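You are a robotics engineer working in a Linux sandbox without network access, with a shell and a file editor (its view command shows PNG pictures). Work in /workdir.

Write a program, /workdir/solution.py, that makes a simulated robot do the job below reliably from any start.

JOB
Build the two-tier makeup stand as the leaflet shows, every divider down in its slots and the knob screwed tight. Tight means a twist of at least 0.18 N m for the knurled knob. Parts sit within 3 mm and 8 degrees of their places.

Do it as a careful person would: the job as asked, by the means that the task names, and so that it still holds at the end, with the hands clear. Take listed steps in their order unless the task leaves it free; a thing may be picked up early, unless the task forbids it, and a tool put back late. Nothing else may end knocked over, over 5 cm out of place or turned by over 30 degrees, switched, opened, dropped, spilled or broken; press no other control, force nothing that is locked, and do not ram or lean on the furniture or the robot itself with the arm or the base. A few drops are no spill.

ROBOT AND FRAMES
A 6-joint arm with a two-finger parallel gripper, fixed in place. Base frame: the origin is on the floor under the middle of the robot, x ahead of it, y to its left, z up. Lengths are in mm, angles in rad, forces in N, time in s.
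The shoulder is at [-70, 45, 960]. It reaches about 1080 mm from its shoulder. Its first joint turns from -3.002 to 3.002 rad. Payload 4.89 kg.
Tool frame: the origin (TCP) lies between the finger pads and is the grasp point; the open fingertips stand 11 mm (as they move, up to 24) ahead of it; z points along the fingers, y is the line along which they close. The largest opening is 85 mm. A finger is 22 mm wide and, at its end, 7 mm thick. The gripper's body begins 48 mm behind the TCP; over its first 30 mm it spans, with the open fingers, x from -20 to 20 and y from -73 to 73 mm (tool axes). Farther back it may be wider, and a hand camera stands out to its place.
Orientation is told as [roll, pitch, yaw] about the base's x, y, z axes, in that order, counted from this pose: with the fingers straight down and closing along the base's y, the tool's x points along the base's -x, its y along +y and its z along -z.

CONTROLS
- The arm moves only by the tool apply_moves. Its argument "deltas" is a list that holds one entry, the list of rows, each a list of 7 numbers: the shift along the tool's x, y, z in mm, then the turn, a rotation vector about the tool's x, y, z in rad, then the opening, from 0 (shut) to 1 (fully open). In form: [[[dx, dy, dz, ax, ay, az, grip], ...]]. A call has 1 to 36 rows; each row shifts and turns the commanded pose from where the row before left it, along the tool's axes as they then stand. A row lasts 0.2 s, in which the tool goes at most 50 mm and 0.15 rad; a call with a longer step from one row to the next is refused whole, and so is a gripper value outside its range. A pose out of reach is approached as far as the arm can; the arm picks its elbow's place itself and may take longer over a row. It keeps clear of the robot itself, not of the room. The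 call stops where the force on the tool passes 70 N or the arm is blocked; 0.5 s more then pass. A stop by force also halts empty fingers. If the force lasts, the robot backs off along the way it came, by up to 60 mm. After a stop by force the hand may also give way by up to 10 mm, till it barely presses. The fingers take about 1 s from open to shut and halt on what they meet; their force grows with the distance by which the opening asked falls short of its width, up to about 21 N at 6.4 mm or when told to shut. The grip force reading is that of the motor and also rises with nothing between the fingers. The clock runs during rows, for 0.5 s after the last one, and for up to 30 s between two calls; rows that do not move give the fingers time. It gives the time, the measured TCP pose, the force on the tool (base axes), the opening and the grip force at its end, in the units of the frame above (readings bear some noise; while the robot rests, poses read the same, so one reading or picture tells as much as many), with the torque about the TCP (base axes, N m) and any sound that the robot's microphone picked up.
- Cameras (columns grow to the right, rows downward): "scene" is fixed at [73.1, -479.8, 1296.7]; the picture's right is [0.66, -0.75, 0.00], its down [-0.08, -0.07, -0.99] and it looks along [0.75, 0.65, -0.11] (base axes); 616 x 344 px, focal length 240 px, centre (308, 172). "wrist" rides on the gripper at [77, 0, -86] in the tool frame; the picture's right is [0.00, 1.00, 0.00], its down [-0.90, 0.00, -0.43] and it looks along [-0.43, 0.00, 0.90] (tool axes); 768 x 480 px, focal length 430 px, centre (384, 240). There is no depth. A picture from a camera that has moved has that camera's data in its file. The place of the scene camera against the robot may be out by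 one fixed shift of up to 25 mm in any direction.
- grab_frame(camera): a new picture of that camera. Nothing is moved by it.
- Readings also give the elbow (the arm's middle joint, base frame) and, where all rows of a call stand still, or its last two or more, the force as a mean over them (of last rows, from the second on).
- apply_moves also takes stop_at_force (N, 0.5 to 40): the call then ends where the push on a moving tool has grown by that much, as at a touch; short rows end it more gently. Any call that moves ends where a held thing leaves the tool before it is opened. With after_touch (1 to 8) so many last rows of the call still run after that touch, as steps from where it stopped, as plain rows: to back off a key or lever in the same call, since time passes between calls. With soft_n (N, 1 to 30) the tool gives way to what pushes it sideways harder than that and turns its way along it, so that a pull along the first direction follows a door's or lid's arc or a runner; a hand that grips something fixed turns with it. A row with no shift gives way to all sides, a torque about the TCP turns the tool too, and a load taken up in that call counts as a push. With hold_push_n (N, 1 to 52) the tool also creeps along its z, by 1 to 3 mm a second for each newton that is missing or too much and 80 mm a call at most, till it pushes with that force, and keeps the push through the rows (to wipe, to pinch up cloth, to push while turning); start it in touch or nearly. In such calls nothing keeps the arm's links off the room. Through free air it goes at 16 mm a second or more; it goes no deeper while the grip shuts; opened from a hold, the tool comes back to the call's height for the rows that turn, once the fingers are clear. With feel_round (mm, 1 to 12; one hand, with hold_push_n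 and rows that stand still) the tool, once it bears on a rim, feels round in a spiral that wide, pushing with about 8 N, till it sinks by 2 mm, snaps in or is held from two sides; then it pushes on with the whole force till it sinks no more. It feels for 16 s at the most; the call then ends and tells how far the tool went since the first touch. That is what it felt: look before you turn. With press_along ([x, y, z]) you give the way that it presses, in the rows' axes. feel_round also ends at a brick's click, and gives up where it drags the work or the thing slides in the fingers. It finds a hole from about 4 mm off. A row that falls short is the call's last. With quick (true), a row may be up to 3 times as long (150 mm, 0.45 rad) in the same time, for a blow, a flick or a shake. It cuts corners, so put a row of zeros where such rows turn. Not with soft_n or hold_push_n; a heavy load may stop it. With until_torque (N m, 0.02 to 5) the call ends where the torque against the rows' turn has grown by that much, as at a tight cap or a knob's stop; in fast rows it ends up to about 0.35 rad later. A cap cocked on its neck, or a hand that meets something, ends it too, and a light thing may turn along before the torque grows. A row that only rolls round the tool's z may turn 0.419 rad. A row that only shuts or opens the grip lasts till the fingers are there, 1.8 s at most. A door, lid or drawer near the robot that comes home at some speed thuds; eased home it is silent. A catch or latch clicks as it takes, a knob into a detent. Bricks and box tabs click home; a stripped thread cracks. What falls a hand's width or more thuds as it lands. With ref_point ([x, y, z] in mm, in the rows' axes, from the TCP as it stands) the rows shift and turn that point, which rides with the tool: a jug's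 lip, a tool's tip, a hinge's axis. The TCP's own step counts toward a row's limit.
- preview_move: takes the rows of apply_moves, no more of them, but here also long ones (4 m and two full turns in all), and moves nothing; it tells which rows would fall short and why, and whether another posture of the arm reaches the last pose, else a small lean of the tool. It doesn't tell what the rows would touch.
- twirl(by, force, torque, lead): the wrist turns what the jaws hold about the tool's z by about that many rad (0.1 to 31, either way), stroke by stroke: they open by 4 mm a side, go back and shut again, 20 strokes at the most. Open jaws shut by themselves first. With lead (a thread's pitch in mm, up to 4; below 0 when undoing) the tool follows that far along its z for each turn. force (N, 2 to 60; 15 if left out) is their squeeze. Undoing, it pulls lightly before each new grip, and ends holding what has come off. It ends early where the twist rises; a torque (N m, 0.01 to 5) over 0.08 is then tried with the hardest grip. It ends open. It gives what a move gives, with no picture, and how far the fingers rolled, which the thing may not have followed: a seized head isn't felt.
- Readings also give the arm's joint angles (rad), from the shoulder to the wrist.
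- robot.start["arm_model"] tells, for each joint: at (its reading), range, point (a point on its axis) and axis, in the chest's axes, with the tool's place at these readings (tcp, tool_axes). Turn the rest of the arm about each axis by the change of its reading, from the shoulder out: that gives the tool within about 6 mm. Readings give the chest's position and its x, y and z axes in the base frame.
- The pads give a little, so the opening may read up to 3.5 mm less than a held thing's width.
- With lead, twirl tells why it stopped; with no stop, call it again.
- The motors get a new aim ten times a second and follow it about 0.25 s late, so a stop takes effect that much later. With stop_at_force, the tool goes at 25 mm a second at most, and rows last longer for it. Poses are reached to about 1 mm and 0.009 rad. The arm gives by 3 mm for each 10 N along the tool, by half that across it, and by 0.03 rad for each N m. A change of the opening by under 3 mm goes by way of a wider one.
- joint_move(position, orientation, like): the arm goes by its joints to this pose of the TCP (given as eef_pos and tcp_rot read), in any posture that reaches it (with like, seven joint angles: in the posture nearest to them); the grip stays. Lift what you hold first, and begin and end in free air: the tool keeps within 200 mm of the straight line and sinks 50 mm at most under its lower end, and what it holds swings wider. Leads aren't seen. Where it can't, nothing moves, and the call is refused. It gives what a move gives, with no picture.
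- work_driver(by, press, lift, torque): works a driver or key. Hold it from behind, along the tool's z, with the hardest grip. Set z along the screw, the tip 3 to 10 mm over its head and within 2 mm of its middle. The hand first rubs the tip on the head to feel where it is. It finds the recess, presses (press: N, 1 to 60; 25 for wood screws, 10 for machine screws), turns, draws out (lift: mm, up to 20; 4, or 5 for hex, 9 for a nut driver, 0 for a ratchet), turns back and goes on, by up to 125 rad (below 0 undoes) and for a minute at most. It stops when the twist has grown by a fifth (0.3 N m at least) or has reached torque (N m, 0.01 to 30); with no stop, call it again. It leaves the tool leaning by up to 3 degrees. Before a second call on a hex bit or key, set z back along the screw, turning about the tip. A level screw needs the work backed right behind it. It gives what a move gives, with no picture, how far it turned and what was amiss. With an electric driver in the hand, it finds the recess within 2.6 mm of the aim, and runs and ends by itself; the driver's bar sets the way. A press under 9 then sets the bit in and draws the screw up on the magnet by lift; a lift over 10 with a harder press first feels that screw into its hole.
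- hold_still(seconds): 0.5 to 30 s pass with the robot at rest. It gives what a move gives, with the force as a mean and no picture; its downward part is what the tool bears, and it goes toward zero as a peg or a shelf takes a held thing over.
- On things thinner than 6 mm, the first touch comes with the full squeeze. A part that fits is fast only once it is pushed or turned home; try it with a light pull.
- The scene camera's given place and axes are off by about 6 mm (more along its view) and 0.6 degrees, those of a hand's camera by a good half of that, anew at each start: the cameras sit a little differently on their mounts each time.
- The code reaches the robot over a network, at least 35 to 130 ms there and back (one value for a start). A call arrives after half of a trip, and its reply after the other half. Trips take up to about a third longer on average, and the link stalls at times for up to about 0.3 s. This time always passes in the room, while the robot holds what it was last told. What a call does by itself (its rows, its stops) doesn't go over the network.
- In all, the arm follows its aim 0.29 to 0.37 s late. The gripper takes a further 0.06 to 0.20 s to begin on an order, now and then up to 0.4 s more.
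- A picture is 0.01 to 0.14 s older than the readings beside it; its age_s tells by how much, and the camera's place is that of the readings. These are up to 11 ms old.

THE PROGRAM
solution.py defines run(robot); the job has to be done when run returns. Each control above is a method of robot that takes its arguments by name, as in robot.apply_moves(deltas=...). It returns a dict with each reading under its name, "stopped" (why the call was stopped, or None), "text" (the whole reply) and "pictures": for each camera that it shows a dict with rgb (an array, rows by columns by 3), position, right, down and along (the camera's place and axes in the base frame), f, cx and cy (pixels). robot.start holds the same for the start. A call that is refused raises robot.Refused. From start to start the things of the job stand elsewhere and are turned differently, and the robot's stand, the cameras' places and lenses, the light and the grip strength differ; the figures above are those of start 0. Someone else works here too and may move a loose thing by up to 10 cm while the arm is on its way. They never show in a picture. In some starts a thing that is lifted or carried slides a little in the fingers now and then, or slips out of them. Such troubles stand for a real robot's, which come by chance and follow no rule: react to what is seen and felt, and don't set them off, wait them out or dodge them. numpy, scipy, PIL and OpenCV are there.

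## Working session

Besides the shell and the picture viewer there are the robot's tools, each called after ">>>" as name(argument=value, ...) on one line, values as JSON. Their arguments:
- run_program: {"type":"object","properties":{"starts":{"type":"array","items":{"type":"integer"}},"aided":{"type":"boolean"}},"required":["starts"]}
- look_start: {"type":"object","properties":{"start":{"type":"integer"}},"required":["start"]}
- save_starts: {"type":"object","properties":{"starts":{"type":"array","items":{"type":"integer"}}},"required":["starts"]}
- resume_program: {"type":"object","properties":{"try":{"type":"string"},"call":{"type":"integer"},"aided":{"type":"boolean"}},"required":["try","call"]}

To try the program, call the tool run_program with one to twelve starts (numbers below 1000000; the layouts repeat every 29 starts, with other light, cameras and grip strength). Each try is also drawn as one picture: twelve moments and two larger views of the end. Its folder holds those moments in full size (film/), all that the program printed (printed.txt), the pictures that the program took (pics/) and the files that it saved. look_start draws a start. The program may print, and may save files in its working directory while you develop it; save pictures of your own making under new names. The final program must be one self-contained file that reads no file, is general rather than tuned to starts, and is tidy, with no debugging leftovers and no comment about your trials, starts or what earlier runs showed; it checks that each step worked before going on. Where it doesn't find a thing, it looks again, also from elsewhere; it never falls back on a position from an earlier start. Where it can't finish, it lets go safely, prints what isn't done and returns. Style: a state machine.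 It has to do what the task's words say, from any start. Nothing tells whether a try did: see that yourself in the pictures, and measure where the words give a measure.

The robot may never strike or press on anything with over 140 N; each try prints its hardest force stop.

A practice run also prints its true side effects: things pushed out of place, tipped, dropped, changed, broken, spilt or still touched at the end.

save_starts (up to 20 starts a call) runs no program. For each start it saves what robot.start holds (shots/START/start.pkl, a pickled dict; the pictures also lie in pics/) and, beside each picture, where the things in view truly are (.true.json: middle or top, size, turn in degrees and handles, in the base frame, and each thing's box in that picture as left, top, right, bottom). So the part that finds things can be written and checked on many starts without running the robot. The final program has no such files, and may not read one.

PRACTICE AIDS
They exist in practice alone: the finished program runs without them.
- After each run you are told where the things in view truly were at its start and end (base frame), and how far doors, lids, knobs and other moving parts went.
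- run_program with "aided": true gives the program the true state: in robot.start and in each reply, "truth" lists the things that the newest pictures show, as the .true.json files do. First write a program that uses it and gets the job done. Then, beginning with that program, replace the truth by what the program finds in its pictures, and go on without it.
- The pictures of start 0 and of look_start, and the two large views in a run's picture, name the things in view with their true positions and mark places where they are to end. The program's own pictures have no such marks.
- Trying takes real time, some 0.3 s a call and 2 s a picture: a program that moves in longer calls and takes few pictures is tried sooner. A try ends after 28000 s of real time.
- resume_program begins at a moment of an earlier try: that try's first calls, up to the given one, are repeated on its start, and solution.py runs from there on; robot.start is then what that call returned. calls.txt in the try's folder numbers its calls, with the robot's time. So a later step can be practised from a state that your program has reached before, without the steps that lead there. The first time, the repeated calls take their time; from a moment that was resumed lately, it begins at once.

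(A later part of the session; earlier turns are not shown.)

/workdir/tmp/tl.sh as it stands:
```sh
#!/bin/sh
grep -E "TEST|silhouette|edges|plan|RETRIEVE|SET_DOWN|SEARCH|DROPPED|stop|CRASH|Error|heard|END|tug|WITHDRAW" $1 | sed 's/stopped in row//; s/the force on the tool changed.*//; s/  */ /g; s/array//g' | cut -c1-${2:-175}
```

>>> run_program(starts=[43,44,47,50,52,54,56,57,59,61,84,107], aided=true)

```text
start 43: the program ran to its end; ended at 958 s after 484 calls; force stops 0; side effects: none; picture: runs/025_start43/film.png
truly, at the start (base frame, mm): stand base middle [507.0, 667.0, 811.0], turned -61.0 degrees; tall hub middle [139.0, 900.0, 771.0], turned 132.0 degrees; short hub middle [273.0, 676.0, 755.0], turned -175.0 degrees; upper tier middle [581.0, 421.0, 749.0], turned -37.0 degrees; tall divider middle [338.0, 928.0, 776.0], turned 11.0 degrees; tall divider middle [345.0, 892.0, 776.0], turned 11.0 degrees; tall divider middle [352.0, 857.0, 776.0], turned 11.0 degrees; tall divider middle [359.0, 822.0, 776.0], turned 11.0 degrees; short divider middle [695.0, 588.0, 766.0], turned 80.0 degrees; short divider middle [731.0, 582.0, 766.0], turned 80.0 degrees; short divider middle [766.0, 576.0, 766.0], turned 80.0 degrees; short divider middle [802.0, 569.0, 766.0], turned 80.0 degrees; top disc middle [147.0, 750.0, 744.0], turned 49.0 degrees; knurled knob middle [26.0, 801.0, 752.0], turned 140.0 degrees
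truly, at the end (base frame, mm): stand base middle [507.0, 667.0, 811.0], turned -61.0 degrees; short hub middle [507.0, 667.0, 849.0], turned -151.0 degrees; upper tier middle [507.0, 667.0, 827.0], turned -61.0 degrees; tall divider middle [533.0, 621.0, 786.0], turned 119.0 degrees; tall divider middle [462.0, 642.0, 786.0], turned -151.0 degrees; tall divider middle [481.0, 713.0, 786.0], turned -60.0 degrees; short divider middle [543.0, 687.0, 842.0], turned 29.0 degrees; short divider middle [487.0, 703.0, 842.0], turned 119.0 degrees; short divider middle [472.0, 647.0, 842.0], turned 30.0 degrees; short divider middle [527.0, 630.0, 842.0], turned -61.0 degrees; top disc middle [507.0, 667.0, 868.0], turned 33.0 degrees; knurled knob middle [507.0, 667.0, 885.0], turned -160.0 degrees; leaflet middle [592.0, 939.0, 873.0], turned -45.0 degrees; divider holder middle [743.0, 580.0, 749.0], turned -10.0 degrees; divider holder middle [348.0, 875.0, 749.0], turned -79.0 degrees
The stand is built and its knob is tight.

start 44: the program ran to its end; ended at 1103 s after 527 calls; force stops 0; side effects: none; picture: runs/025_start44/film.png
truly, at the start (base frame, mm): stand base middle [539.0, 605.0, 811.0], turned -50.0 degrees; tall hub middle [363.0, 558.0, 771.0], turned -31.0 degrees; short hub middle [531.0, 366.0, 755.0], turned 154.0 degrees; upper tier middle [672.0, 315.0, 749.0], turned -63.0 degrees; tall divider middle [265.0, 838.0, 776.0], turned 73.0 degrees; tall divider middle [299.0, 827.0, 776.0], turned 73.0 degrees; tall divider middle [334.0, 817.0, 776.0], turned 73.0 degrees; tall divider middle [368.0, 807.0, 776.0], turned 73.0 degrees; short divider middle [781.0, 561.0, 766.0], turned 36.0 degrees; short divider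 middle [802.0, 532.0, 766.0], turned 36.0 degrees; short divider middle [823.0, 503.0, 766.0], turned 36.0 degrees; short divider middle [845.0, 474.0, 766.0], turned 36.0 degrees; top disc middle [170.0, 878.0, 744.0], turned -94.0 degrees; knurled knob middle [457.0, 865.0, 752.0], turned 149.0 degrees
truly, at the end (base frame, mm): stand base middle [539.0, 605.0, 811.0], turned -50.0 degrees; tall hub middle [539.0, 604.0, 787.0], turned 39.0 degrees; short hub middle [539.0, 605.0, 849.0], turned -141.0 degrees; upper tier middle [539.0, 605.0, 827.0], turned -141.0 degrees; tall divider middle [506.0, 644.0, 786.0], turned 130.0 degrees; tall divider middle [499.0, 572.0, 786.0], turned 39.0 degrees; tall divider middle [571.0, 564.0, 786.0], turned -51.0 degrees; short divider middle [572.0, 631.0, 842.0], turned 38.0 degrees; short divider middle [512.0, 638.0, 842.0], turned 129.0 degrees; short divider middle [506.0, 579.0, 842.0], turned 38.0 degrees; short divider middle [564.0, 573.0, 842.0], turned -52.0 degrees; top disc middle [538.0, 604.0, 868.0], turned -126.0 degrees; knurled knob middle [539.0, 605.0, 885.0], turned -148.0 degrees; leaflet middle [739.0, 859.0, 873.0], turned -53.0 degrees; divider holder middle [813.0, 517.0, 749.0], turned -53.0 degrees; divider holder middle [317.0, 822.0, 749.0], turned -17.0 degrees
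The stand is built and its knob is tight.

start 47: the program ran to its end; ended at 914 s after 455 calls; force stops 0; side effects: none; picture: runs/025_start47/film.png
truly, at the start (base frame, mm): stand base middle [468.0, 462.0, 811.0], turned 45.0 degrees; tall hub middle [569.0, 666.0, 771.0], turned 140.0 degrees; short hub middle [839.0, 295.0, 755.0], turned -178.0 degrees; upper tier middle [631.0, 313.0, 749.0], turned -54.0 degrees; tall divider middle [317.0, 806.0, 776.0], turned 52.0 degrees; tall divider middle [346.0, 784.0, 776.0], turned 52.0 degrees; tall divider middle [374.0, 762.0, 776.0], turned 52.0 degrees; tall divider middle [403.0, 740.0, 776.0], turned 52.0 degrees; short divider middle [768.0, 475.0, 766.0], turned 27.0 degrees; short divider middle [785.0, 443.0, 766.0], turned 27.0 degrees; short divider middle [801.0, 411.0, 766.0], turned 27.0 degrees; short divider middle [818.0, 379.0, 766.0], turned 27.0 degrees; top disc middle [516.0, 716.0, 744.0], turned -133.0 degrees; knurled knob middle [330.0, 580.0, 752.0], turned -114.0 degrees
truly, at the end (base frame, mm): stand base middle [468.0, 462.0, 811.0], turned 45.0 degrees; short hub middle [468.0, 462.0, 849.0], turned 135.0 degrees; upper tier middle [468.0, 462.0, 827.0], turned -45.0 degrees; tall divider middle [504.0, 425.0, 786.0], turned -46.0 degrees; tall divider middle [431.0, 425.0, 786.0], turned 45.0 degrees; tall divider middle [432.0, 499.0, 786.0], turned -45.0 degrees; tall divider middle [505.0, 499.0, 786.0], turned 45.0 degrees; short divider middle [498.0, 433.0, 842.0], turned -45.0 degrees; short divider middle [440.0, 433.0, 842.0], turned 45.0 degrees; short divider middle [439.0, 491.0, 842.0], turned -45.0 degrees; short divider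 middle [497.0, 492.0, 842.0], turned 45.0 degrees; top disc middle [468.0, 462.0, 868.0], turned -118.0 degrees; knurled knob middle [468.0, 462.0, 885.0], turned -13.0 degrees; divider holder middle [360.0, 773.0, 749.0], turned -38.0 degrees; divider holder middle [793.0, 427.0, 749.0], turned -63.0 degrees
The stand is built and its knob is tight.

start 50: the program ran to its end; ended at 945 s after 482 calls; force stops 0; side effects: none; picture: runs/025_start50/film.png
truly, at the start (base frame, mm): stand base middle [548.0, 490.0, 811.0], turned 131.0 degrees; tall hub middle [395.0, 579.0, 771.0], turned -149.0 degrees; short hub middle [706.0, 380.0, 755.0], turned -120.0 degrees; upper tier middle [798.0, 240.0, 749.0], turned -129.0 degrees; tall divider middle [420.0, 850.0, 776.0], turned 53.0 degrees; tall divider middle [448.0, 828.0, 776.0], turned 53.0 degrees; tall divider middle [477.0, 807.0, 776.0], turned 53.0 degrees; tall divider middle [506.0, 785.0, 776.0], turned 53.0 degrees; top disc middle [294.0, 619.0, 744.0], turned -162.0 degrees
truly, at the end (base frame, mm): stand base middle [548.0, 490.0, 811.0], turned 131.0 degrees; short hub middle [549.0, 490.0, 849.0], turned -139.0 degrees; upper tier middle [548.0, 490.0, 827.0], turned -138.0 degrees; tall divider middle [584.0, 450.0, 786.0], turned 131.0 degrees; tall divider middle [509.0, 455.0, 786.0], turned 41.0 degrees; tall divider middle [514.0, 529.0, 786.0], turned -49.0 degrees; short divider middle [579.0, 518.0, 842.0], turned 43.0 degrees; short divider middle [521.0, 520.0, 842.0], turned -47.0 degrees; short divider middle [518.0, 463.0, 842.0], turned 43.0 degrees; short divider middle [576.0, 460.0, 842.0], turned -48.0 degrees; top disc middle [549.0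, 490.0, 868.0], turned 174.0 degrees; knurled knob middle [548.0, 490.0, 885.0], turned 156.0 degrees; divider holder middle [846.0, 433.0, 749.0], turned -53.0 degrees; leaflet middle [803.0, 729.0, 873.0], turned -39.0 degrees; divider holder middle [465.0, 815.0, 749.0], turned -37.0 degrees
The stand is built and its knob is tight.

start 52: the program ran to its end; ended at 922 s after 449 calls; force stops 0; side effects: none; picture: runs/025_start52/film.png
truly, at the start (base frame, mm): stand base middle [513.0, 607.0, 811.0], turned -128.0 degrees; tall hub middle [259.0, 755.0, 771.0], turned 24.0 degrees; short hub middle [304.0, 609.0, 755.0], turned -48.0 degrees; upper tier middle [722.0, 287.0, 749.0], turned -126.0 degrees; tall divider middle [334.0, 956.0, 776.0], turned 22.0 degrees; tall divider middle [348.0, 923.0, 776.0], turned 22.0 degrees; tall divider middle [362.0, 890.0, 776.0], turned 22.0 degrees; tall divider middle [376.0, 856.0, 776.0], turned 22.0 degrees; short divider middle [721.0, 477.0, 766.0], turned 52.0 degrees; short divider middle [750.0, 454.0, 766.0], turned 52.0 degrees; short divider middle [778.0, 432.0, 766.0], turned 52.0 degrees; short divider middle [806.0, 410.0, 766.0], turned 52.0 degrees; top disc middle [408.0, 739.0, 744.0], turned -157.0 degrees; knurled knob middle [168.0, 841.0, 752.0], turned 133.0 degrees
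truly, at the end (base frame, mm): stand base middle [513.0, 607.0, 811.0], turned -128.0 degrees; short hub middle [513.0, 607.0, 849.0], turned -128.0 degrees; upper tier middle [513.0, 607.0, 827.0], turned -128.0 degrees; tall divider middle [471.0, 640.0, 786.0], turned -37.0 degrees; tall divider middle [555.0, 575.0, 786.0], turned 142.0 degrees; tall divider middle [482.0, 566.0, 786.0], turned -128.0 degrees; short divider middle [546.0, 582.0, 842.0], turned -38.0 degrees; short divider middle [538.0, 639.0, 842.0], turned 52.0 degrees; short divider middle [481.0, 633.0, 842.0], turned -38.0 degrees; short divider middle [488.0, 574.0, 842.0], turned 53.0 degrees; top disc middle [513.0, 607.0, 868.0], turned -173.0 degrees; knurled knob middle [513.0, 607.0, 885.0], turned -144.0 degrees; divider holder middle [765.0, 442.0, 749.0], turned -38.0 degrees; leaflet middle [772.0, 850.0, 873.0], turned -42.0 degrees; divider holder middle [355.0, 907.0, 749.0], turned -68.0 degrees
The stand is built and its knob is tight.

start 54: the program ran to its end; ended at 869 s after 440 calls; force stops 0; side effects: none; picture: runs/025_start54/film.png
truly, at the start (base frame, mm): stand base middle [502.0, 697.0, 811.0], turned -140.0 degrees; tall hub middle [155.0, 768.0, 771.0], turned -174.0 degrees; short hub middle [548.0, 352.0, 755.0], turned 100.0 degrees; upper tier middle [742.0, 267.0, 749.0], turned -43.0 degrees; tall divider middle [233.0, 882.0, 776.0], turned 24.0 degrees; tall divider middle [248.0, 849.0, 776.0], turned 24.0 degrees; tall divider middle [262.0, 816.0, 776.0], turned 24.0 degrees; tall divider middle [277.0, 783.0, 776.0], turned 24.0 degrees; short divider middle [628.0, 586.0, 766.0], turned 64.0 degrees; short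 divider middle [660.0, 570.0, 766.0], turned 64.0 degrees; short divider middle [693.0, 555.0, 766.0], turned 64.0 degrees; short divider middle [725.0, 539.0, 766.0], turned 64.0 degrees; top disc middle [374.0, 604.0, 744.0], turned 30.0 degrees; knurled knob middle [260.0, 652.0, 752.0], turned -98.0 degrees; divider holder middle [255.0, 832.0, 749.0], turned -66.0 degrees
truly, at the end (base frame, mm): stand base middle [502.0, 697.0, 811.0], turned -140.0 degrees; short hub middle [502.0, 697.0, 849.0], turned 129.0 degrees; upper tier middle [502.0, 697.0, 827.0], turned -51.0 degrees; tall divider middle [536.0, 656.0, 786.0], turned 130.0 degrees; tall divider middle [462.0, 665.0, 786.0], turned 40.0 degrees; tall divider middle [469.0, 737.0, 786.0], turned 130.0 degrees; short divider middle [534.0, 723.0, 842.0], turned 39.0 degrees; short divider middle [477.0, 729.0, 842.0], turned 129.0 degrees; short divider middle [471.0, 671.0, 842.0], turned 39.0 degrees; short divider middle [528.0, 665.0, 842.0], turned 129.0 degrees; top disc middle [502.0, 697.0, 868.0], turned 24.0 degrees; knurled knob middle [502.0, 697.0, 885.0], turned 1.0 degrees; divider holder middle [676.0, 563.0, 749.0], turned -26.0 degrees; leaflet middle [788.0, 772.0, 873.0], turned -45.0 degrees; divider holder middle [255.0, 832.0, 749.0], turned -66.0 degrees
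The stand is built and its knob is tight.

start 56: the program ran to its end; ended at 895 s after 452 calls; force stops 0; side effects: none; picture: runs/025_start56/film.png
truly, at the start (base frame, mm): stand base middle [478.0, 567.0, 811.0], turned 56.0 degrees; tall hub middle [377.0, 779.0, 771.0], turned 130.0 degrees; short hub middle [647.0, 496.0, 755.0], turned 154.0 degrees; upper tier middle [622.0, 292.0, 749.0], turned 133.0 degrees; tall divider middle [254.0, 742.0, 776.0], turned 47.0 degrees; tall divider middle [281.0, 718.0, 776.0], turned 47.0 degrees; tall divider middle [307.0, 693.0, 776.0], turned 47.0 degrees; tall divider middle [333.0, 668.0, 776.0], turned 47.0 degrees; short divider middle [731.0, 464.0, 766.0], turned 33.0 degrees; short divider middle [751.0, 434.0, 766.0], turned 33.0 degrees; short divider middle [770.0, 404.0, 766.0], turned 33.0 degrees; short divider middle [790.0, 373.0, 766.0], turned 33.0 degrees; top disc middle [280.0, 916.0, 744.0], turned -165.0 degrees; knurled knob middle [232.0, 577.0, 752.0], turned -175.0 degrees; divider holder middle [294.0, 705.0, 749.0], turned -43.0 degrees
truly, at the end (base frame, mm): stand base middle [477.0, 567.0, 811.0], turned 56.0 degrees; short hub middle [477.0, 567.0, 849.0], turned 148.0 degrees; upper tier middle [478.0, 567.0, 827.0], turned 146.0 degrees; tall divider middle [449.0, 524.0, 786.0], turned 56.0 degrees; tall divider middle [434.0, 597.0, 786.0], turned -34.0 degrees; tall divider middle [521.0, 539.0, 786.0], turned -34.0 degrees; short divider middle [512.0, 545.0, 842.0], turned -34.0 degrees; short divider middle [501.0, 602.0, 842.0], turned 56.0 degrees; short divider middle [443.0, 590.0, 842.0], turned -35.0 degrees; short divider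 middle [454.0, 532.0, 842.0], turned 56.0 degrees; top disc middle [477.0, 567.0, 868.0], turned -63.0 degrees; knurled knob middle [477.0, 567.0, 885.0], turned -81.0 degrees; divider holder middle [294.0, 705.0, 749.0], turned -43.0 degrees; leaflet middle [741.0, 707.0, 873.0], turned -47.0 degrees; divider holder middle [760.0, 420.0, 749.0], turned -57.0 degrees
The stand is built and its knob is tight.

start 57: the program ran to its end; ended at 894 s after 425 calls; force stops 0; side effects: none; picture: runs/025_start57/film.png
truly, at the start (base frame, mm): stand base middle [450.0, 621.0, 811.0], turned 58.0 degrees; tall hub middle [277.0, 691.0, 771.0], turned -130.0 degrees; short hub middle [175.0, 651.0, 755.0], turned -170.0 degrees; upper tier middle [578.0, 390.0, 749.0], turned 47.0 degrees; tall divider middle [107.0, 835.0, 776.0], turned 50.0 degrees; tall divider middle [135.0, 812.0, 776.0], turned 50.0 degrees; tall divider middle [162.0, 789.0, 776.0], turned 50.0 degrees; tall divider middle [190.0, 766.0, 776.0], turned 50.0 degrees; short divider middle [654.0, 498.0, 766.0], turned 70.0 degrees; short divider middle [687.0, 486.0, 766.0], turned 70.0 degrees; short divider middle [721.0, 474.0, 766.0], turned 70.0 degrees; short divider middle [755.0, 462.0, 766.0], turned 70.0 degrees; top disc middle [208.0, 901.0, 744.0], turned 11.0 degrees; knurled knob middle [277.0, 559.0, 752.0], turned -6.0 degrees
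truly, at the end (base frame, mm): stand base middle [450.0, 622.0, 811.0], turned 58.0 degrees; short hub middle [450.0, 622.0, 849.0], turned 148.0 degrees; upper tier middle [450.0, 622.0, 827.0], turned 59.0 degrees; tall divider middle [423.0, 578.0, 786.0], turned 58.0 degrees; tall divider middle [405.0, 649.0, 786.0], turned -31.0 degrees; tall divider middle [494.0, 594.0, 786.0], turned -32.0 degrees; short divider middle [486.0, 600.0, 842.0], turned -31.0 degrees; short divider middle [472.0, 658.0, 842.0], turned 59.0 degrees; short divider middle [415.0, 643.0, 842.0], turned -31.0 degrees; short divider middle [429.0, 587.0, 842.0], turned 59.0 degrees; top disc middle [450.0, 622.0, 868.0], turned -19.0 degrees; knurled knob middle [450.0, 622.0, 885.0], turned 114.0 degrees; leaflet middle [646.0, 858.0, 873.0], turned -43.0 degrees; divider holder middle [705.0, 480.0, 749.0], turned -20.0 degrees; divider holder middle [148.0, 801.0, 749.0], turned -40.0 degrees
The stand is built and its knob is tight.

start 59: the program ran to its end; ended at 946 s after 474 calls; force stops 0; side effects: none; picture: runs/025_start59/film.png
truly, at the start (base frame, mm): stand base middle [550.0, 591.0, 811.0], turned 23.0 degrees; tall hub middle [284.0, 552.0, 771.0], turned 136.0 degrees; short hub middle [371.0, 468.0, 755.0], turned 83.0 degrees; upper tier middle [645.0, 307.0, 749.0], turned -33.0 degrees; tall divider middle [283.0, 753.0, 776.0], turned 25.0 degrees; tall divider middle [298.0, 720.0, 776.0], turned 25.0 degrees; tall divider middle [313.0, 687.0, 776.0], turned 25.0 degrees; tall divider middle [328.0, 655.0, 776.0], turned 25.0 degrees; short divider middle [707.0, 448.0, 766.0], turned 68.0 degrees; short divider middle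 [741.0, 435.0, 766.0], turned 68.0 degrees; short divider middle [774.0, 422.0, 766.0], turned 68.0 degrees; short divider middle [808.0, 409.0, 766.0], turned 68.0 degrees; top disc middle [236.0, 610.0, 744.0], turned -54.0 degrees; knurled knob middle [479.0, 813.0, 752.0], turned -62.0 degrees; divider holder middle [305.0, 704.0, 749.0], turned -65.0 degrees
truly, at the end (base frame, mm): stand base middle [550.0, 591.0, 811.0], turned 23.0 degrees; short hub middle [550.0, 591.0, 849.0], turned 113.0 degrees; upper tier middle [550.0, 591.0, 827.0], turned -66.0 degrees; tall divider middle [571.0, 544.0, 786.0], turned 113.0 degrees; tall divider middle [502.0, 571.0, 786.0], turned 23.0 degrees; tall divider middle [530.0, 639.0, 786.0], turned 113.0 degrees; short divider middle [587.0, 608.0, 842.0], turned 24.0 degrees; short divider middle [533.0, 629.0, 842.0], turned 114.0 degrees; short divider middle [511.0, 575.0, 842.0], turned 24.0 degrees; short divider middle [566.0, 554.0, 842.0], turned 114.0 degrees; top disc middle [550.0, 591.0, 868.0], turned -75.0 degrees; knurled knob middle [550.0, 591.0, 885.0], turned 41.0 degrees; leaflet middle [747.0, 809.0, 873.0], turned -48.0 degrees; divider holder middle [305.0, 705.0, 749.0], turned -65.0 degrees; divider holder middle [757.0, 428.0, 749.0], turned -22.0 degrees
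The stand is built and its knob is tight.

start 61: the program ran to its end; ended at 940 s after 503 calls; force stops 0; side effects: none; picture: runs/025_start61/film.png
truly, at the start (base frame, mm): stand base middle [496.0, 658.0, 811.0], turned 44.0 degrees; tall hub middle [520.0, 474.0, 771.0], turned -51.0 degrees; short hub middle [255.0, 464.0, 755.0], turned 153.0 degrees; upper tier middle [684.0, 367.0, 749.0], turned 46.0 degrees; tall divider middle [160.0, 741.0, 776.0], turned 75.0 degrees; tall divider middle [195.0, 732.0, 776.0], turned 75.0 degrees; tall divider middle [230.0, 722.0, 776.0], turned 75.0 degrees; tall divider middle [264.0, 712.0, 776.0], turned 75.0 degrees; short divider middle [705.0, 564.0, 766.0], turned 32.0 degrees; short divider middle [724.0, 534.0, 766.0], turned 32.0 degrees; short divider middle [743.0, 503.0, 766.0], turned 32.0 degrees; short divider middle [762.0, 473.0, 766.0], turned 32.0 degrees; top disc middle [392.0, 517.0, 744.0], turned -137.0 degrees; knurled knob middle [449.0, 837.0, 752.0], turned -95.0 degrees
truly, at the end (base frame, mm): stand base middle [496.0, 658.0, 811.0], turned 44.0 degrees; short hub middle [496.0, 658.0, 849.0], turned -136.0 degrees; upper tier middle [496.0, 658.0, 827.0], turned 43.0 degrees; tall divider middle [532.0, 621.0, 786.0], turned -46.0 degrees; tall divider middle [459.0, 622.0, 786.0], turned 44.0 degrees; tall divider middle [460.0, 695.0, 786.0], turned 134.0 degrees; short divider middle [525.0, 627.0, 842.0], turned 133.0 degrees; short divider middle [466.0, 630.0, 842.0], turned 43.0 degrees; short divider middle [468.0, 688.0, 842.0], turned 132.0 degrees; short divider middle [527.0, 686.0, 842.0], turned 42.0 degrees; top disc middle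 [495.0, 658.0, 868.0], turned -139.0 degrees; knurled knob middle [496.0, 658.0, 885.0], turned 3.0 degrees; leaflet middle [709.0, 772.0, 873.0], turned -45.0 degrees; divider holder middle [733.0, 520.0, 749.0], turned -58.0 degrees; divider holder middle [213.0, 727.0, 749.0], turned -16.0 degrees
The stand is built and its knob is tight.

start 84: the program ran to its end; ended at 467 s after 272 calls; force stops 0; side effects: none; picture: runs/025_start84/film.png
truly, at the start (base frame, mm): stand base middle [430.0, 566.0, 811.0], turned -44.0 degrees; tall hub middle [253.0, 516.0, 771.0], turned 58.0 degrees; short hub middle [351.0, 436.0, 755.0], turned 40.0 degrees; upper tier middle [682.0, 356.0, 749.0], turned -64.0 degrees; tall divider middle [233.0, 769.0, 776.0], turned 81.0 degrees; tall divider middle [269.0, 763.0, 776.0], turned 81.0 degrees; tall divider middle [304.0, 757.0, 776.0], turned 81.0 degrees; tall divider middle [340.0, 751.0, 776.0], turned 81.0 degrees; short divider middle [724.0, 587.0, 766.0], turned 34.0 degrees; short divider middle [744.0, 557.0, 766.0], turned 34.0 degrees; short divider middle [764.0, 527.0, 766.0], turned 34.0 degrees; short divider middle [784.0, 497.0, 766.0], turned 34.0 degrees; top disc middle [506.0, 715.0, 744.0], turned 113.0 degrees; knurled knob middle [195.0, 605.0, 752.0], turned 159.0 degrees
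truly, at the end (base frame, mm): stand base middle [430.0, 566.0, 811.0], turned -44.0 degrees; tall hub middle [430.0, 567.0, 787.0], turned 46.0 degrees; short hub middle [351.0, 436.0, 755.0], turned 40.0 degrees; upper tier middle [682.0, 356.0, 749.0], turned -64.0 degrees; tall divider middle [468.0, 530.0, 786.0], turned -45.0 degrees; tall divider middle [466.0, 605.0, 786.0], turned 46.0 degrees; tall divider middle [301.0, 757.0, 776.0], turned 81.0 degrees; tall divider middle [339.0, 751.0, 776.0], turned 81.0 degrees; top disc middle [506.0, 715.0, 744.0], turned 113.0 degrees; knurled knob middle [195.0, 605.0, 752.0], turned 159.0 degrees; divider holder middle [286.0, 760.0, 749.0], turned -9.0 degrees; leaflet middle [609.0, 843.0, 873.0], turned -50.0 degrees
Stopped: the step "carry" keeps failing. Not fitted: 2 x tall divider, 1 x upper tier, 1 x short hub, 4 x short divider, 1 x top disc, 1 x knob. The knob is not tight.

start 107: the program ran to its end; ended at 1073 s after 533 calls; force stops 0; side effects: none; picture: runs/025_start107/film.png
truly, at the start (base frame, mm): stand base middle [663.0, 630.0, 811.0], turned 136.0 degrees; tall hub middle [310.0, 936.0, 771.0], turned -106.0 degrees; short hub middle [453.0, 646.0, 755.0], turned -51.0 degrees; upper tier middle [778.0, 336.0, 749.0], turned -133.0 degrees; tall divider middle [431.0, 797.0, 776.0], turned 83.0 degrees; tall divider middle [467.0, 792.0, 776.0], turned 83.0 degrees; tall divider middle [502.0, 787.0, 776.0], turned 83.0 degrees; tall divider middle [538.0, 783.0, 776.0], turned 83.0 degrees; short divider middle [783.0, 532.0, 766.0], turned 36.0 degrees; short divider middle [804.0, 502.0, 766.0], turned 36.0 degrees; short divider middle [825.0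, 473.0, 766.0], turned 36.0 degrees; short divider middle [846.0, 444.0, 766.0], turned 36.0 degrees; knurled knob middle [416.0, 685.0, 752.0], turned 135.0 degrees
truly, at the end (base frame, mm): stand base middle [662.0, 630.0, 811.0], turned 136.0 degrees; tall hub middle [663.0, 630.0, 787.0], turned 136.0 degrees; short hub middle [663.0, 630.0, 849.0], turned -44.0 degrees; upper tier middle [663.0, 630.0, 827.0], turned -134.0 degrees; tall divider middle [700.0, 594.0, 786.0], turned -44.0 degrees; tall divider middle [626.0, 666.0, 786.0], turned -44.0 degrees; tall divider middle [627.0, 593.0, 786.0], turned -134.0 degrees; short divider middle [693.0, 601.0, 842.0], turned -43.0 degrees; short divider middle [633.0, 659.0, 842.0], turned -43.0 degrees; short divider middle [635.0, 600.0, 842.0], turned 47.0 degrees; short divider middle [692.0, 661.0, 842.0], turned 47.0 degrees; top disc middle [663.0, 630.0, 868.0], turned 172.0 degrees; knurled knob middle [662.0, 630.0, 885.0], turned -109.0 degrees; divider holder middle [815.0, 488.0, 749.0], turned -54.0 degrees; divider holder middle [485.0, 790.0, 749.0], turned -7.0 degrees; leaflet middle [761.0, 946.0, 873.0], turned -35.0 degrees
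The stand is built and its knob is tight.
```

```bash
cd /workdir; python3 tmp/sm.py 25 520; awk '/LOCATE tall divider/{n++} n>=3' runs/025_start84/log.txt | grep -vE " see |fit base" | sed 's/stopped in row//; s/the force on the tool changed.*//; s/  */ /g' | cut -c1-150 | sed -n '7,62p'
```

```text
025_start43 LOCATE(upper tier #200 p59) DROPPED(short divider #302 p89 z796.2) SEARCH(short divider #302 p89) DROPPED(short divider #350 p103 z795.8) SEARCH(short divider #350 p103) DONE 958.1 END real 1439 cpu 48 pics 138
025_start44 348.4    #194 heard: thud DROPPED(upper tier #194 p54 z951.8) SEARCH(upper tier #194 p54) CARRY(upper tier #211 p61) FIND_STA(upper tier #211 p61) DROPPED(upper tier #214 p62 z1006.8) SEARCH(upper tier #214 p62) RETRIEVE(upper tier #222 p66) SET_DOWN(upper tier #233 p70) SEARCH(upper tier #242 p71) CARRY(upper tier #259 p78) FIND_STA(upper tier #259 p78) RETRIEVE(knob #466 p132) SET_DOWN(knob #475 p135) SEARCH(knob #484 p136) DONE 1102.3 END real 1603 cpu 48 pics 148
025_start47 DROPPED(top disc #391 p106 z902.6) SEARCH(top disc #391 p106) CARRY(top disc #408 p113) DONE 914.1 END real 1440 cpu 43 pics 124
025_start50 WITHDRAW(short divider #307 p85 z834.9) WITHDRAW(short divider #323 p87 z835.0) DONE 944.6 END real 1532 cpu 38 pics 125
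025_start52 LOCATE(tall hub #25 p12) DONE 922.1 END real 1372 cpu 34 pics 119
025_start54 DONE 868.6 END real 1439 cpu 35 pics 117
025_start56 WITHDRAW(top disc #399 p109 z879.5) DONE 895.2 END real 1364 cpu 40 pics 122
025_start57 DONE 893.3 END real 1405 cpu 35 pics 113
025_start59 RETRIEVE(knob #409 p113) SET_DOWN(knob #420 p117) SEARCH(knob #429 p118) DONE 945.5 END real 1444 cpu 40 pics 130
025_start61 LOCATE(tall hub #27 p13) RETRIEVE(knob #442 p124) SET_DOWN(knob #456 p129) SEARCH(knob #465 p130) DONE 939.8 END real 1556 cpu 44 pics 140
025_start84 LOCATE(tall hub #27 p13) DROPPED(tall divider #139 p43 z816.2) SEARCH(tall divider #139 p43) WITHDRAW(tall divider #165 p53 z822.4) WITHDRAW(tall divider #173 p55 z819.5) WITHDRAW(tall divider #183 p58 z819.5) WITHDRAW(tall divider #191 p60 z819.5) WITHDRAW(tall divider #201 p63 z822.3) WITHDRAW(tall divider #213 p67 z819.5) WITHDRAW(tall divider #221 p69 z819.5) WITHDRAW(tall divider #229 p71 z822.3) WITHDRAW(tall divider #237 p73 z819.5) WITHDRAW(tall divider #245 p75 z819.5) WITHDRAW(tall divider #253 p77 z822.3
025_start107 DROPPED(tall hub #52 p24 z902.0) SEARCH(tall hub #62 p29) RETRIEVE(tall hub #70 p33) SET_DOWN(tall hub #84 p36) SEARCH(tall hub #93 p37) CARRY(tall hub #110 p44) WITHDRAW(top disc #477 p137 z879.4) DONE 1073.1 END real 1670 cpu 52 pics 150
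 217.6 p40 fit tall divider [306.2 757.5 746.1 y80.7] share 0.37 d [ 0.53 -0.44 0.07] 0.1 err(-1.3 1.1 -0.1 y-0.3 t0)
 217.6 #130 p40 CHOOSE_GRIP tall divider w85.5 F [-0.1 -0.7 -0.3]
 217.6 grip lean -0.00 slot 2
 217.6 #130 p40 GRASP tall divider w85.5 F [-0.1 -0.7 -0.3]
 221.8 p41 fit tall divider [303.8 757.7 746.0 y80.7] share 0.98 d [-0.19 -0.12 0. ] 0.2 err(-0.2 0.7 -0.0 y-0.3 t0)
 225.4 p42 fit tall divider [303.8 757.8 746.0 y80.7] share 0.97 d [0.03 0.07 0. ] -0.0 err(-0.2 0.8 -0.0 y-0.3 t0)
 228.3 held [-0.34 0.06 -0.41] [-0. 0. -0.]
 228.3 #138 p43 LIFT tall divider w4.4 under 746.2 F [ 0.02 0.24 -0.01]
 231.0 #139 p43 DROPPED tall divider w0.0 under 816.2 F [ 1. -0.2 -0.7]
 231.0 #139 p43 SEARCH tall divider w0.0 F [ 1. -0.2 -0.7]
 246.4 p47 silhouette [303.15 772.14] mid[301.3 758.8 772.2] up[0.06 -0.10 0.99] low 740.0 err(0.3 0.8 -3.8 y0.7 t7)
 246.4 p47 edges 3 tall divider mid[300.4 758.0 775.7] up[-0.00 -0.09 1.00] low 745.6 err(-0.6 -0.0 -0.3 y0.3 t7) STRAY
 246.4 #147 p47 CHOOSE_GRIP tall divider w85.0 F [ 0.3 0.9 -0.6]
 246.4 grip lean -0.00 slot 2
 246.4 #147 p47 GRASP tall divider w85.0 F [ 0.3 0.9 -0.6]
 253.4 p48 fit tall divider [303.0 757.7 745.8 y81.2] share 0.48 d [-0.17 0.2 -0.02] -0.0 err(-0.8 0.2 -0.3 y0.2 t7)
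 257.1 p49 fit tall divider [303.1 757.5 745.8 y80.8] share 0.67 d [ 0.16 -0.14 0.02] -0.4 err(-0.6 0.0 -0.3 y-0.2 t7)
 259.9 held [ 0.16 5.81 -1.25] [-0. -0. -0.]
 259.9 #155 p50 LIFT tall divider w3.9 under 746.2 F [0.41 0.16 0.12]
 262.6 #156 p50 CARRY tall divider w3.9 under 816.2 F [ 0.9 0. -0.5]
 266.1 #157 p50 ALIGN tall divider w3.9 under 902.0 F [-0.1 0.5 -0.6]
 266.1 p51 held err(-4.0 -4.3 0.5 y-0.2 t0) tool-aim [-0.21 1.25 0.5 ] [-1.67 -1.99 0.27]
 270.9 p52 held err(-3.7 -3.8 5.3 y-0.3 t0) tool-aim [-0.12 0.51 0.29] [-0.99 -1.79 -6.09]
 272.1 p53 held err(-4.4 -3.8 5.3 y-0.3 t0) tool-aim [ 0.27 -0. 0.18] [-1.1 -1.53 -4.68]
 272.1 #163 p53 INSERT tall divider w3.9 under 828.2 F [-0.4 -1.1 -0.8]
 274.8 #164 stop [395.8, 607.4, 886.0] [-0.1, 0.4, 1.3] 8: 
 276.3 feel 2.9 False aim z 884.6 [-0.53 0.04 4.08] [-0.11, -0.05, 0.0]
 276.3 #165 p53 WITHDRAW tall divider w3.9 under 822.4 F [-0.53 0.04 4.08]
 281.0 #166 p53 CARRY tall divider w3.9 under 902.0 F [ 0.3 -0.2 -0.5]
 282.1 #167 p53 ALIGN tall divider w3.9 under 902.0 F [-0.6 -0.4 0.3]
 282.1 p54 held err(-4.3 -3.4 6.2 y0.2 t0) tool-aim [ 0.33 -0.11 -0.8 ] [-1.17 -1.88 2.68]
 286.9 p55 held err(-4.0 -4.0 5.4 y0.2 t0) tool-aim [ 0.42 -0.6 1.37] [-0.39 -1.55 4.32]
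 286.9 #171 p55 INSERT tall divider w3.9 under 828.5 F [-1.2 -0.4 0.4]
 291.0 feel 7.5 False aim z 881.7 [-0.72 -0.23 6.38] [-0.21, -0.12, 0.0]
 291.0 #173 p55 WITHDRAW tall divider w3.9 under 819.5 F [-0.72 -0.23 6.38]
 295.9 #174 p55 CARRY tall divider w3.9 under 902.0 F [-0.2 1.4 -0.1]
 297.0 #175 p55 ALIGN tall divider w3.9 under 902.0 F [ 0.5 0.3 -0.6]
 297.0 p56 held err(-3.9 -3.9 6.1 y0.2 t0) tool-aim [-1.03 -0.1 0.09] [-1.27 -1.83 4.38]
 301.8 p57 held err(-3.8 -4.1 5.2 y0.2 t0) tool-aim [0.12 0.67 0.2 ] [-0.8 -1.88 2.05]
 302.9 p58 held err(-4.4 -3.9 5.4 y0.2 t0) tool-aim [0.4 0.22 0.3 ] [-0.79 -1.23 1.44]
 302.9 #181 p58 INSERT tall divider w3.9 under 828.2 F [-0.3 0.8 0.2]
 306.9 feel 7.5 False aim z 881.6 [-1.43 -0.03 7.97] [-0.2, -0.15, -0.02]
 306.9 #183 p58 WITHDRAW tall divider w3.9 under 819.5 F [-1.43 -0.03 7.97]
 311.8 #184 p58 CARRY tall divider w3.9 under 902.0 F [ 0.1 0. -0.1]
 312.9 #185 p58 ALIGN tall divider w3.9 under 902.0 F [-1. -0.3 0.7]
 312.9 p59 held err(-3.9 -3.8 5.9 y0.2 t0) tool-aim [ 0.15 -1. -0.08] [-0.73 -2.21 1.72]
 317.8 p60 held err(-4.9 -4.2 6.1 y0.2 t0) tool-aim [-0.32 0.48 -0.92] [-0.98 -1.69 2.06]
 317.8 #189 p60 INSERT tall divider w3.9 under 827.6 F [0.3 1. 0.3]
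 321.6 feel 7.5 False aim z 881.6 [-1.01 0.05 6.11] [-0.19, -0.14, -0.02]
 321.6 #191 p60 WITHDRAW tall divider w3.9 under 819.5 F [-1.01 0.05 6.11]
 326.5 #192 p60 CARRY tall divider w3.9 under 902.0 F [-0.2 -0.1 -0.4]
 327.6 #193 p60 ALIGN tall divider w3.9 under 902.0 F [-0.2 -0.9 -0.4]
 327.6 p61 held err(-4.4 -4.0 5.6 y-0.3 t0) tool-aim [-0.65 0.09 0.59] [-0.65 0.74 -6.23]
 332.4 p62 held err(-4.6 -3.6 5.9 y-0.3 t0) tool-aim [ 1.54 -0.54 0.92] [ 0.06 0.34 -7.18]
 333.5 p63 held err(-4.1 -3.8 5.9 y-0.3 t0) tool-aim [0.13 0.16 0.51] [-0.5 0.8 -5.39]
 333.5 #199 p63 INSERT tall divider w3.9 under 828.6 F [-1.1 -0.3 0.5]
```

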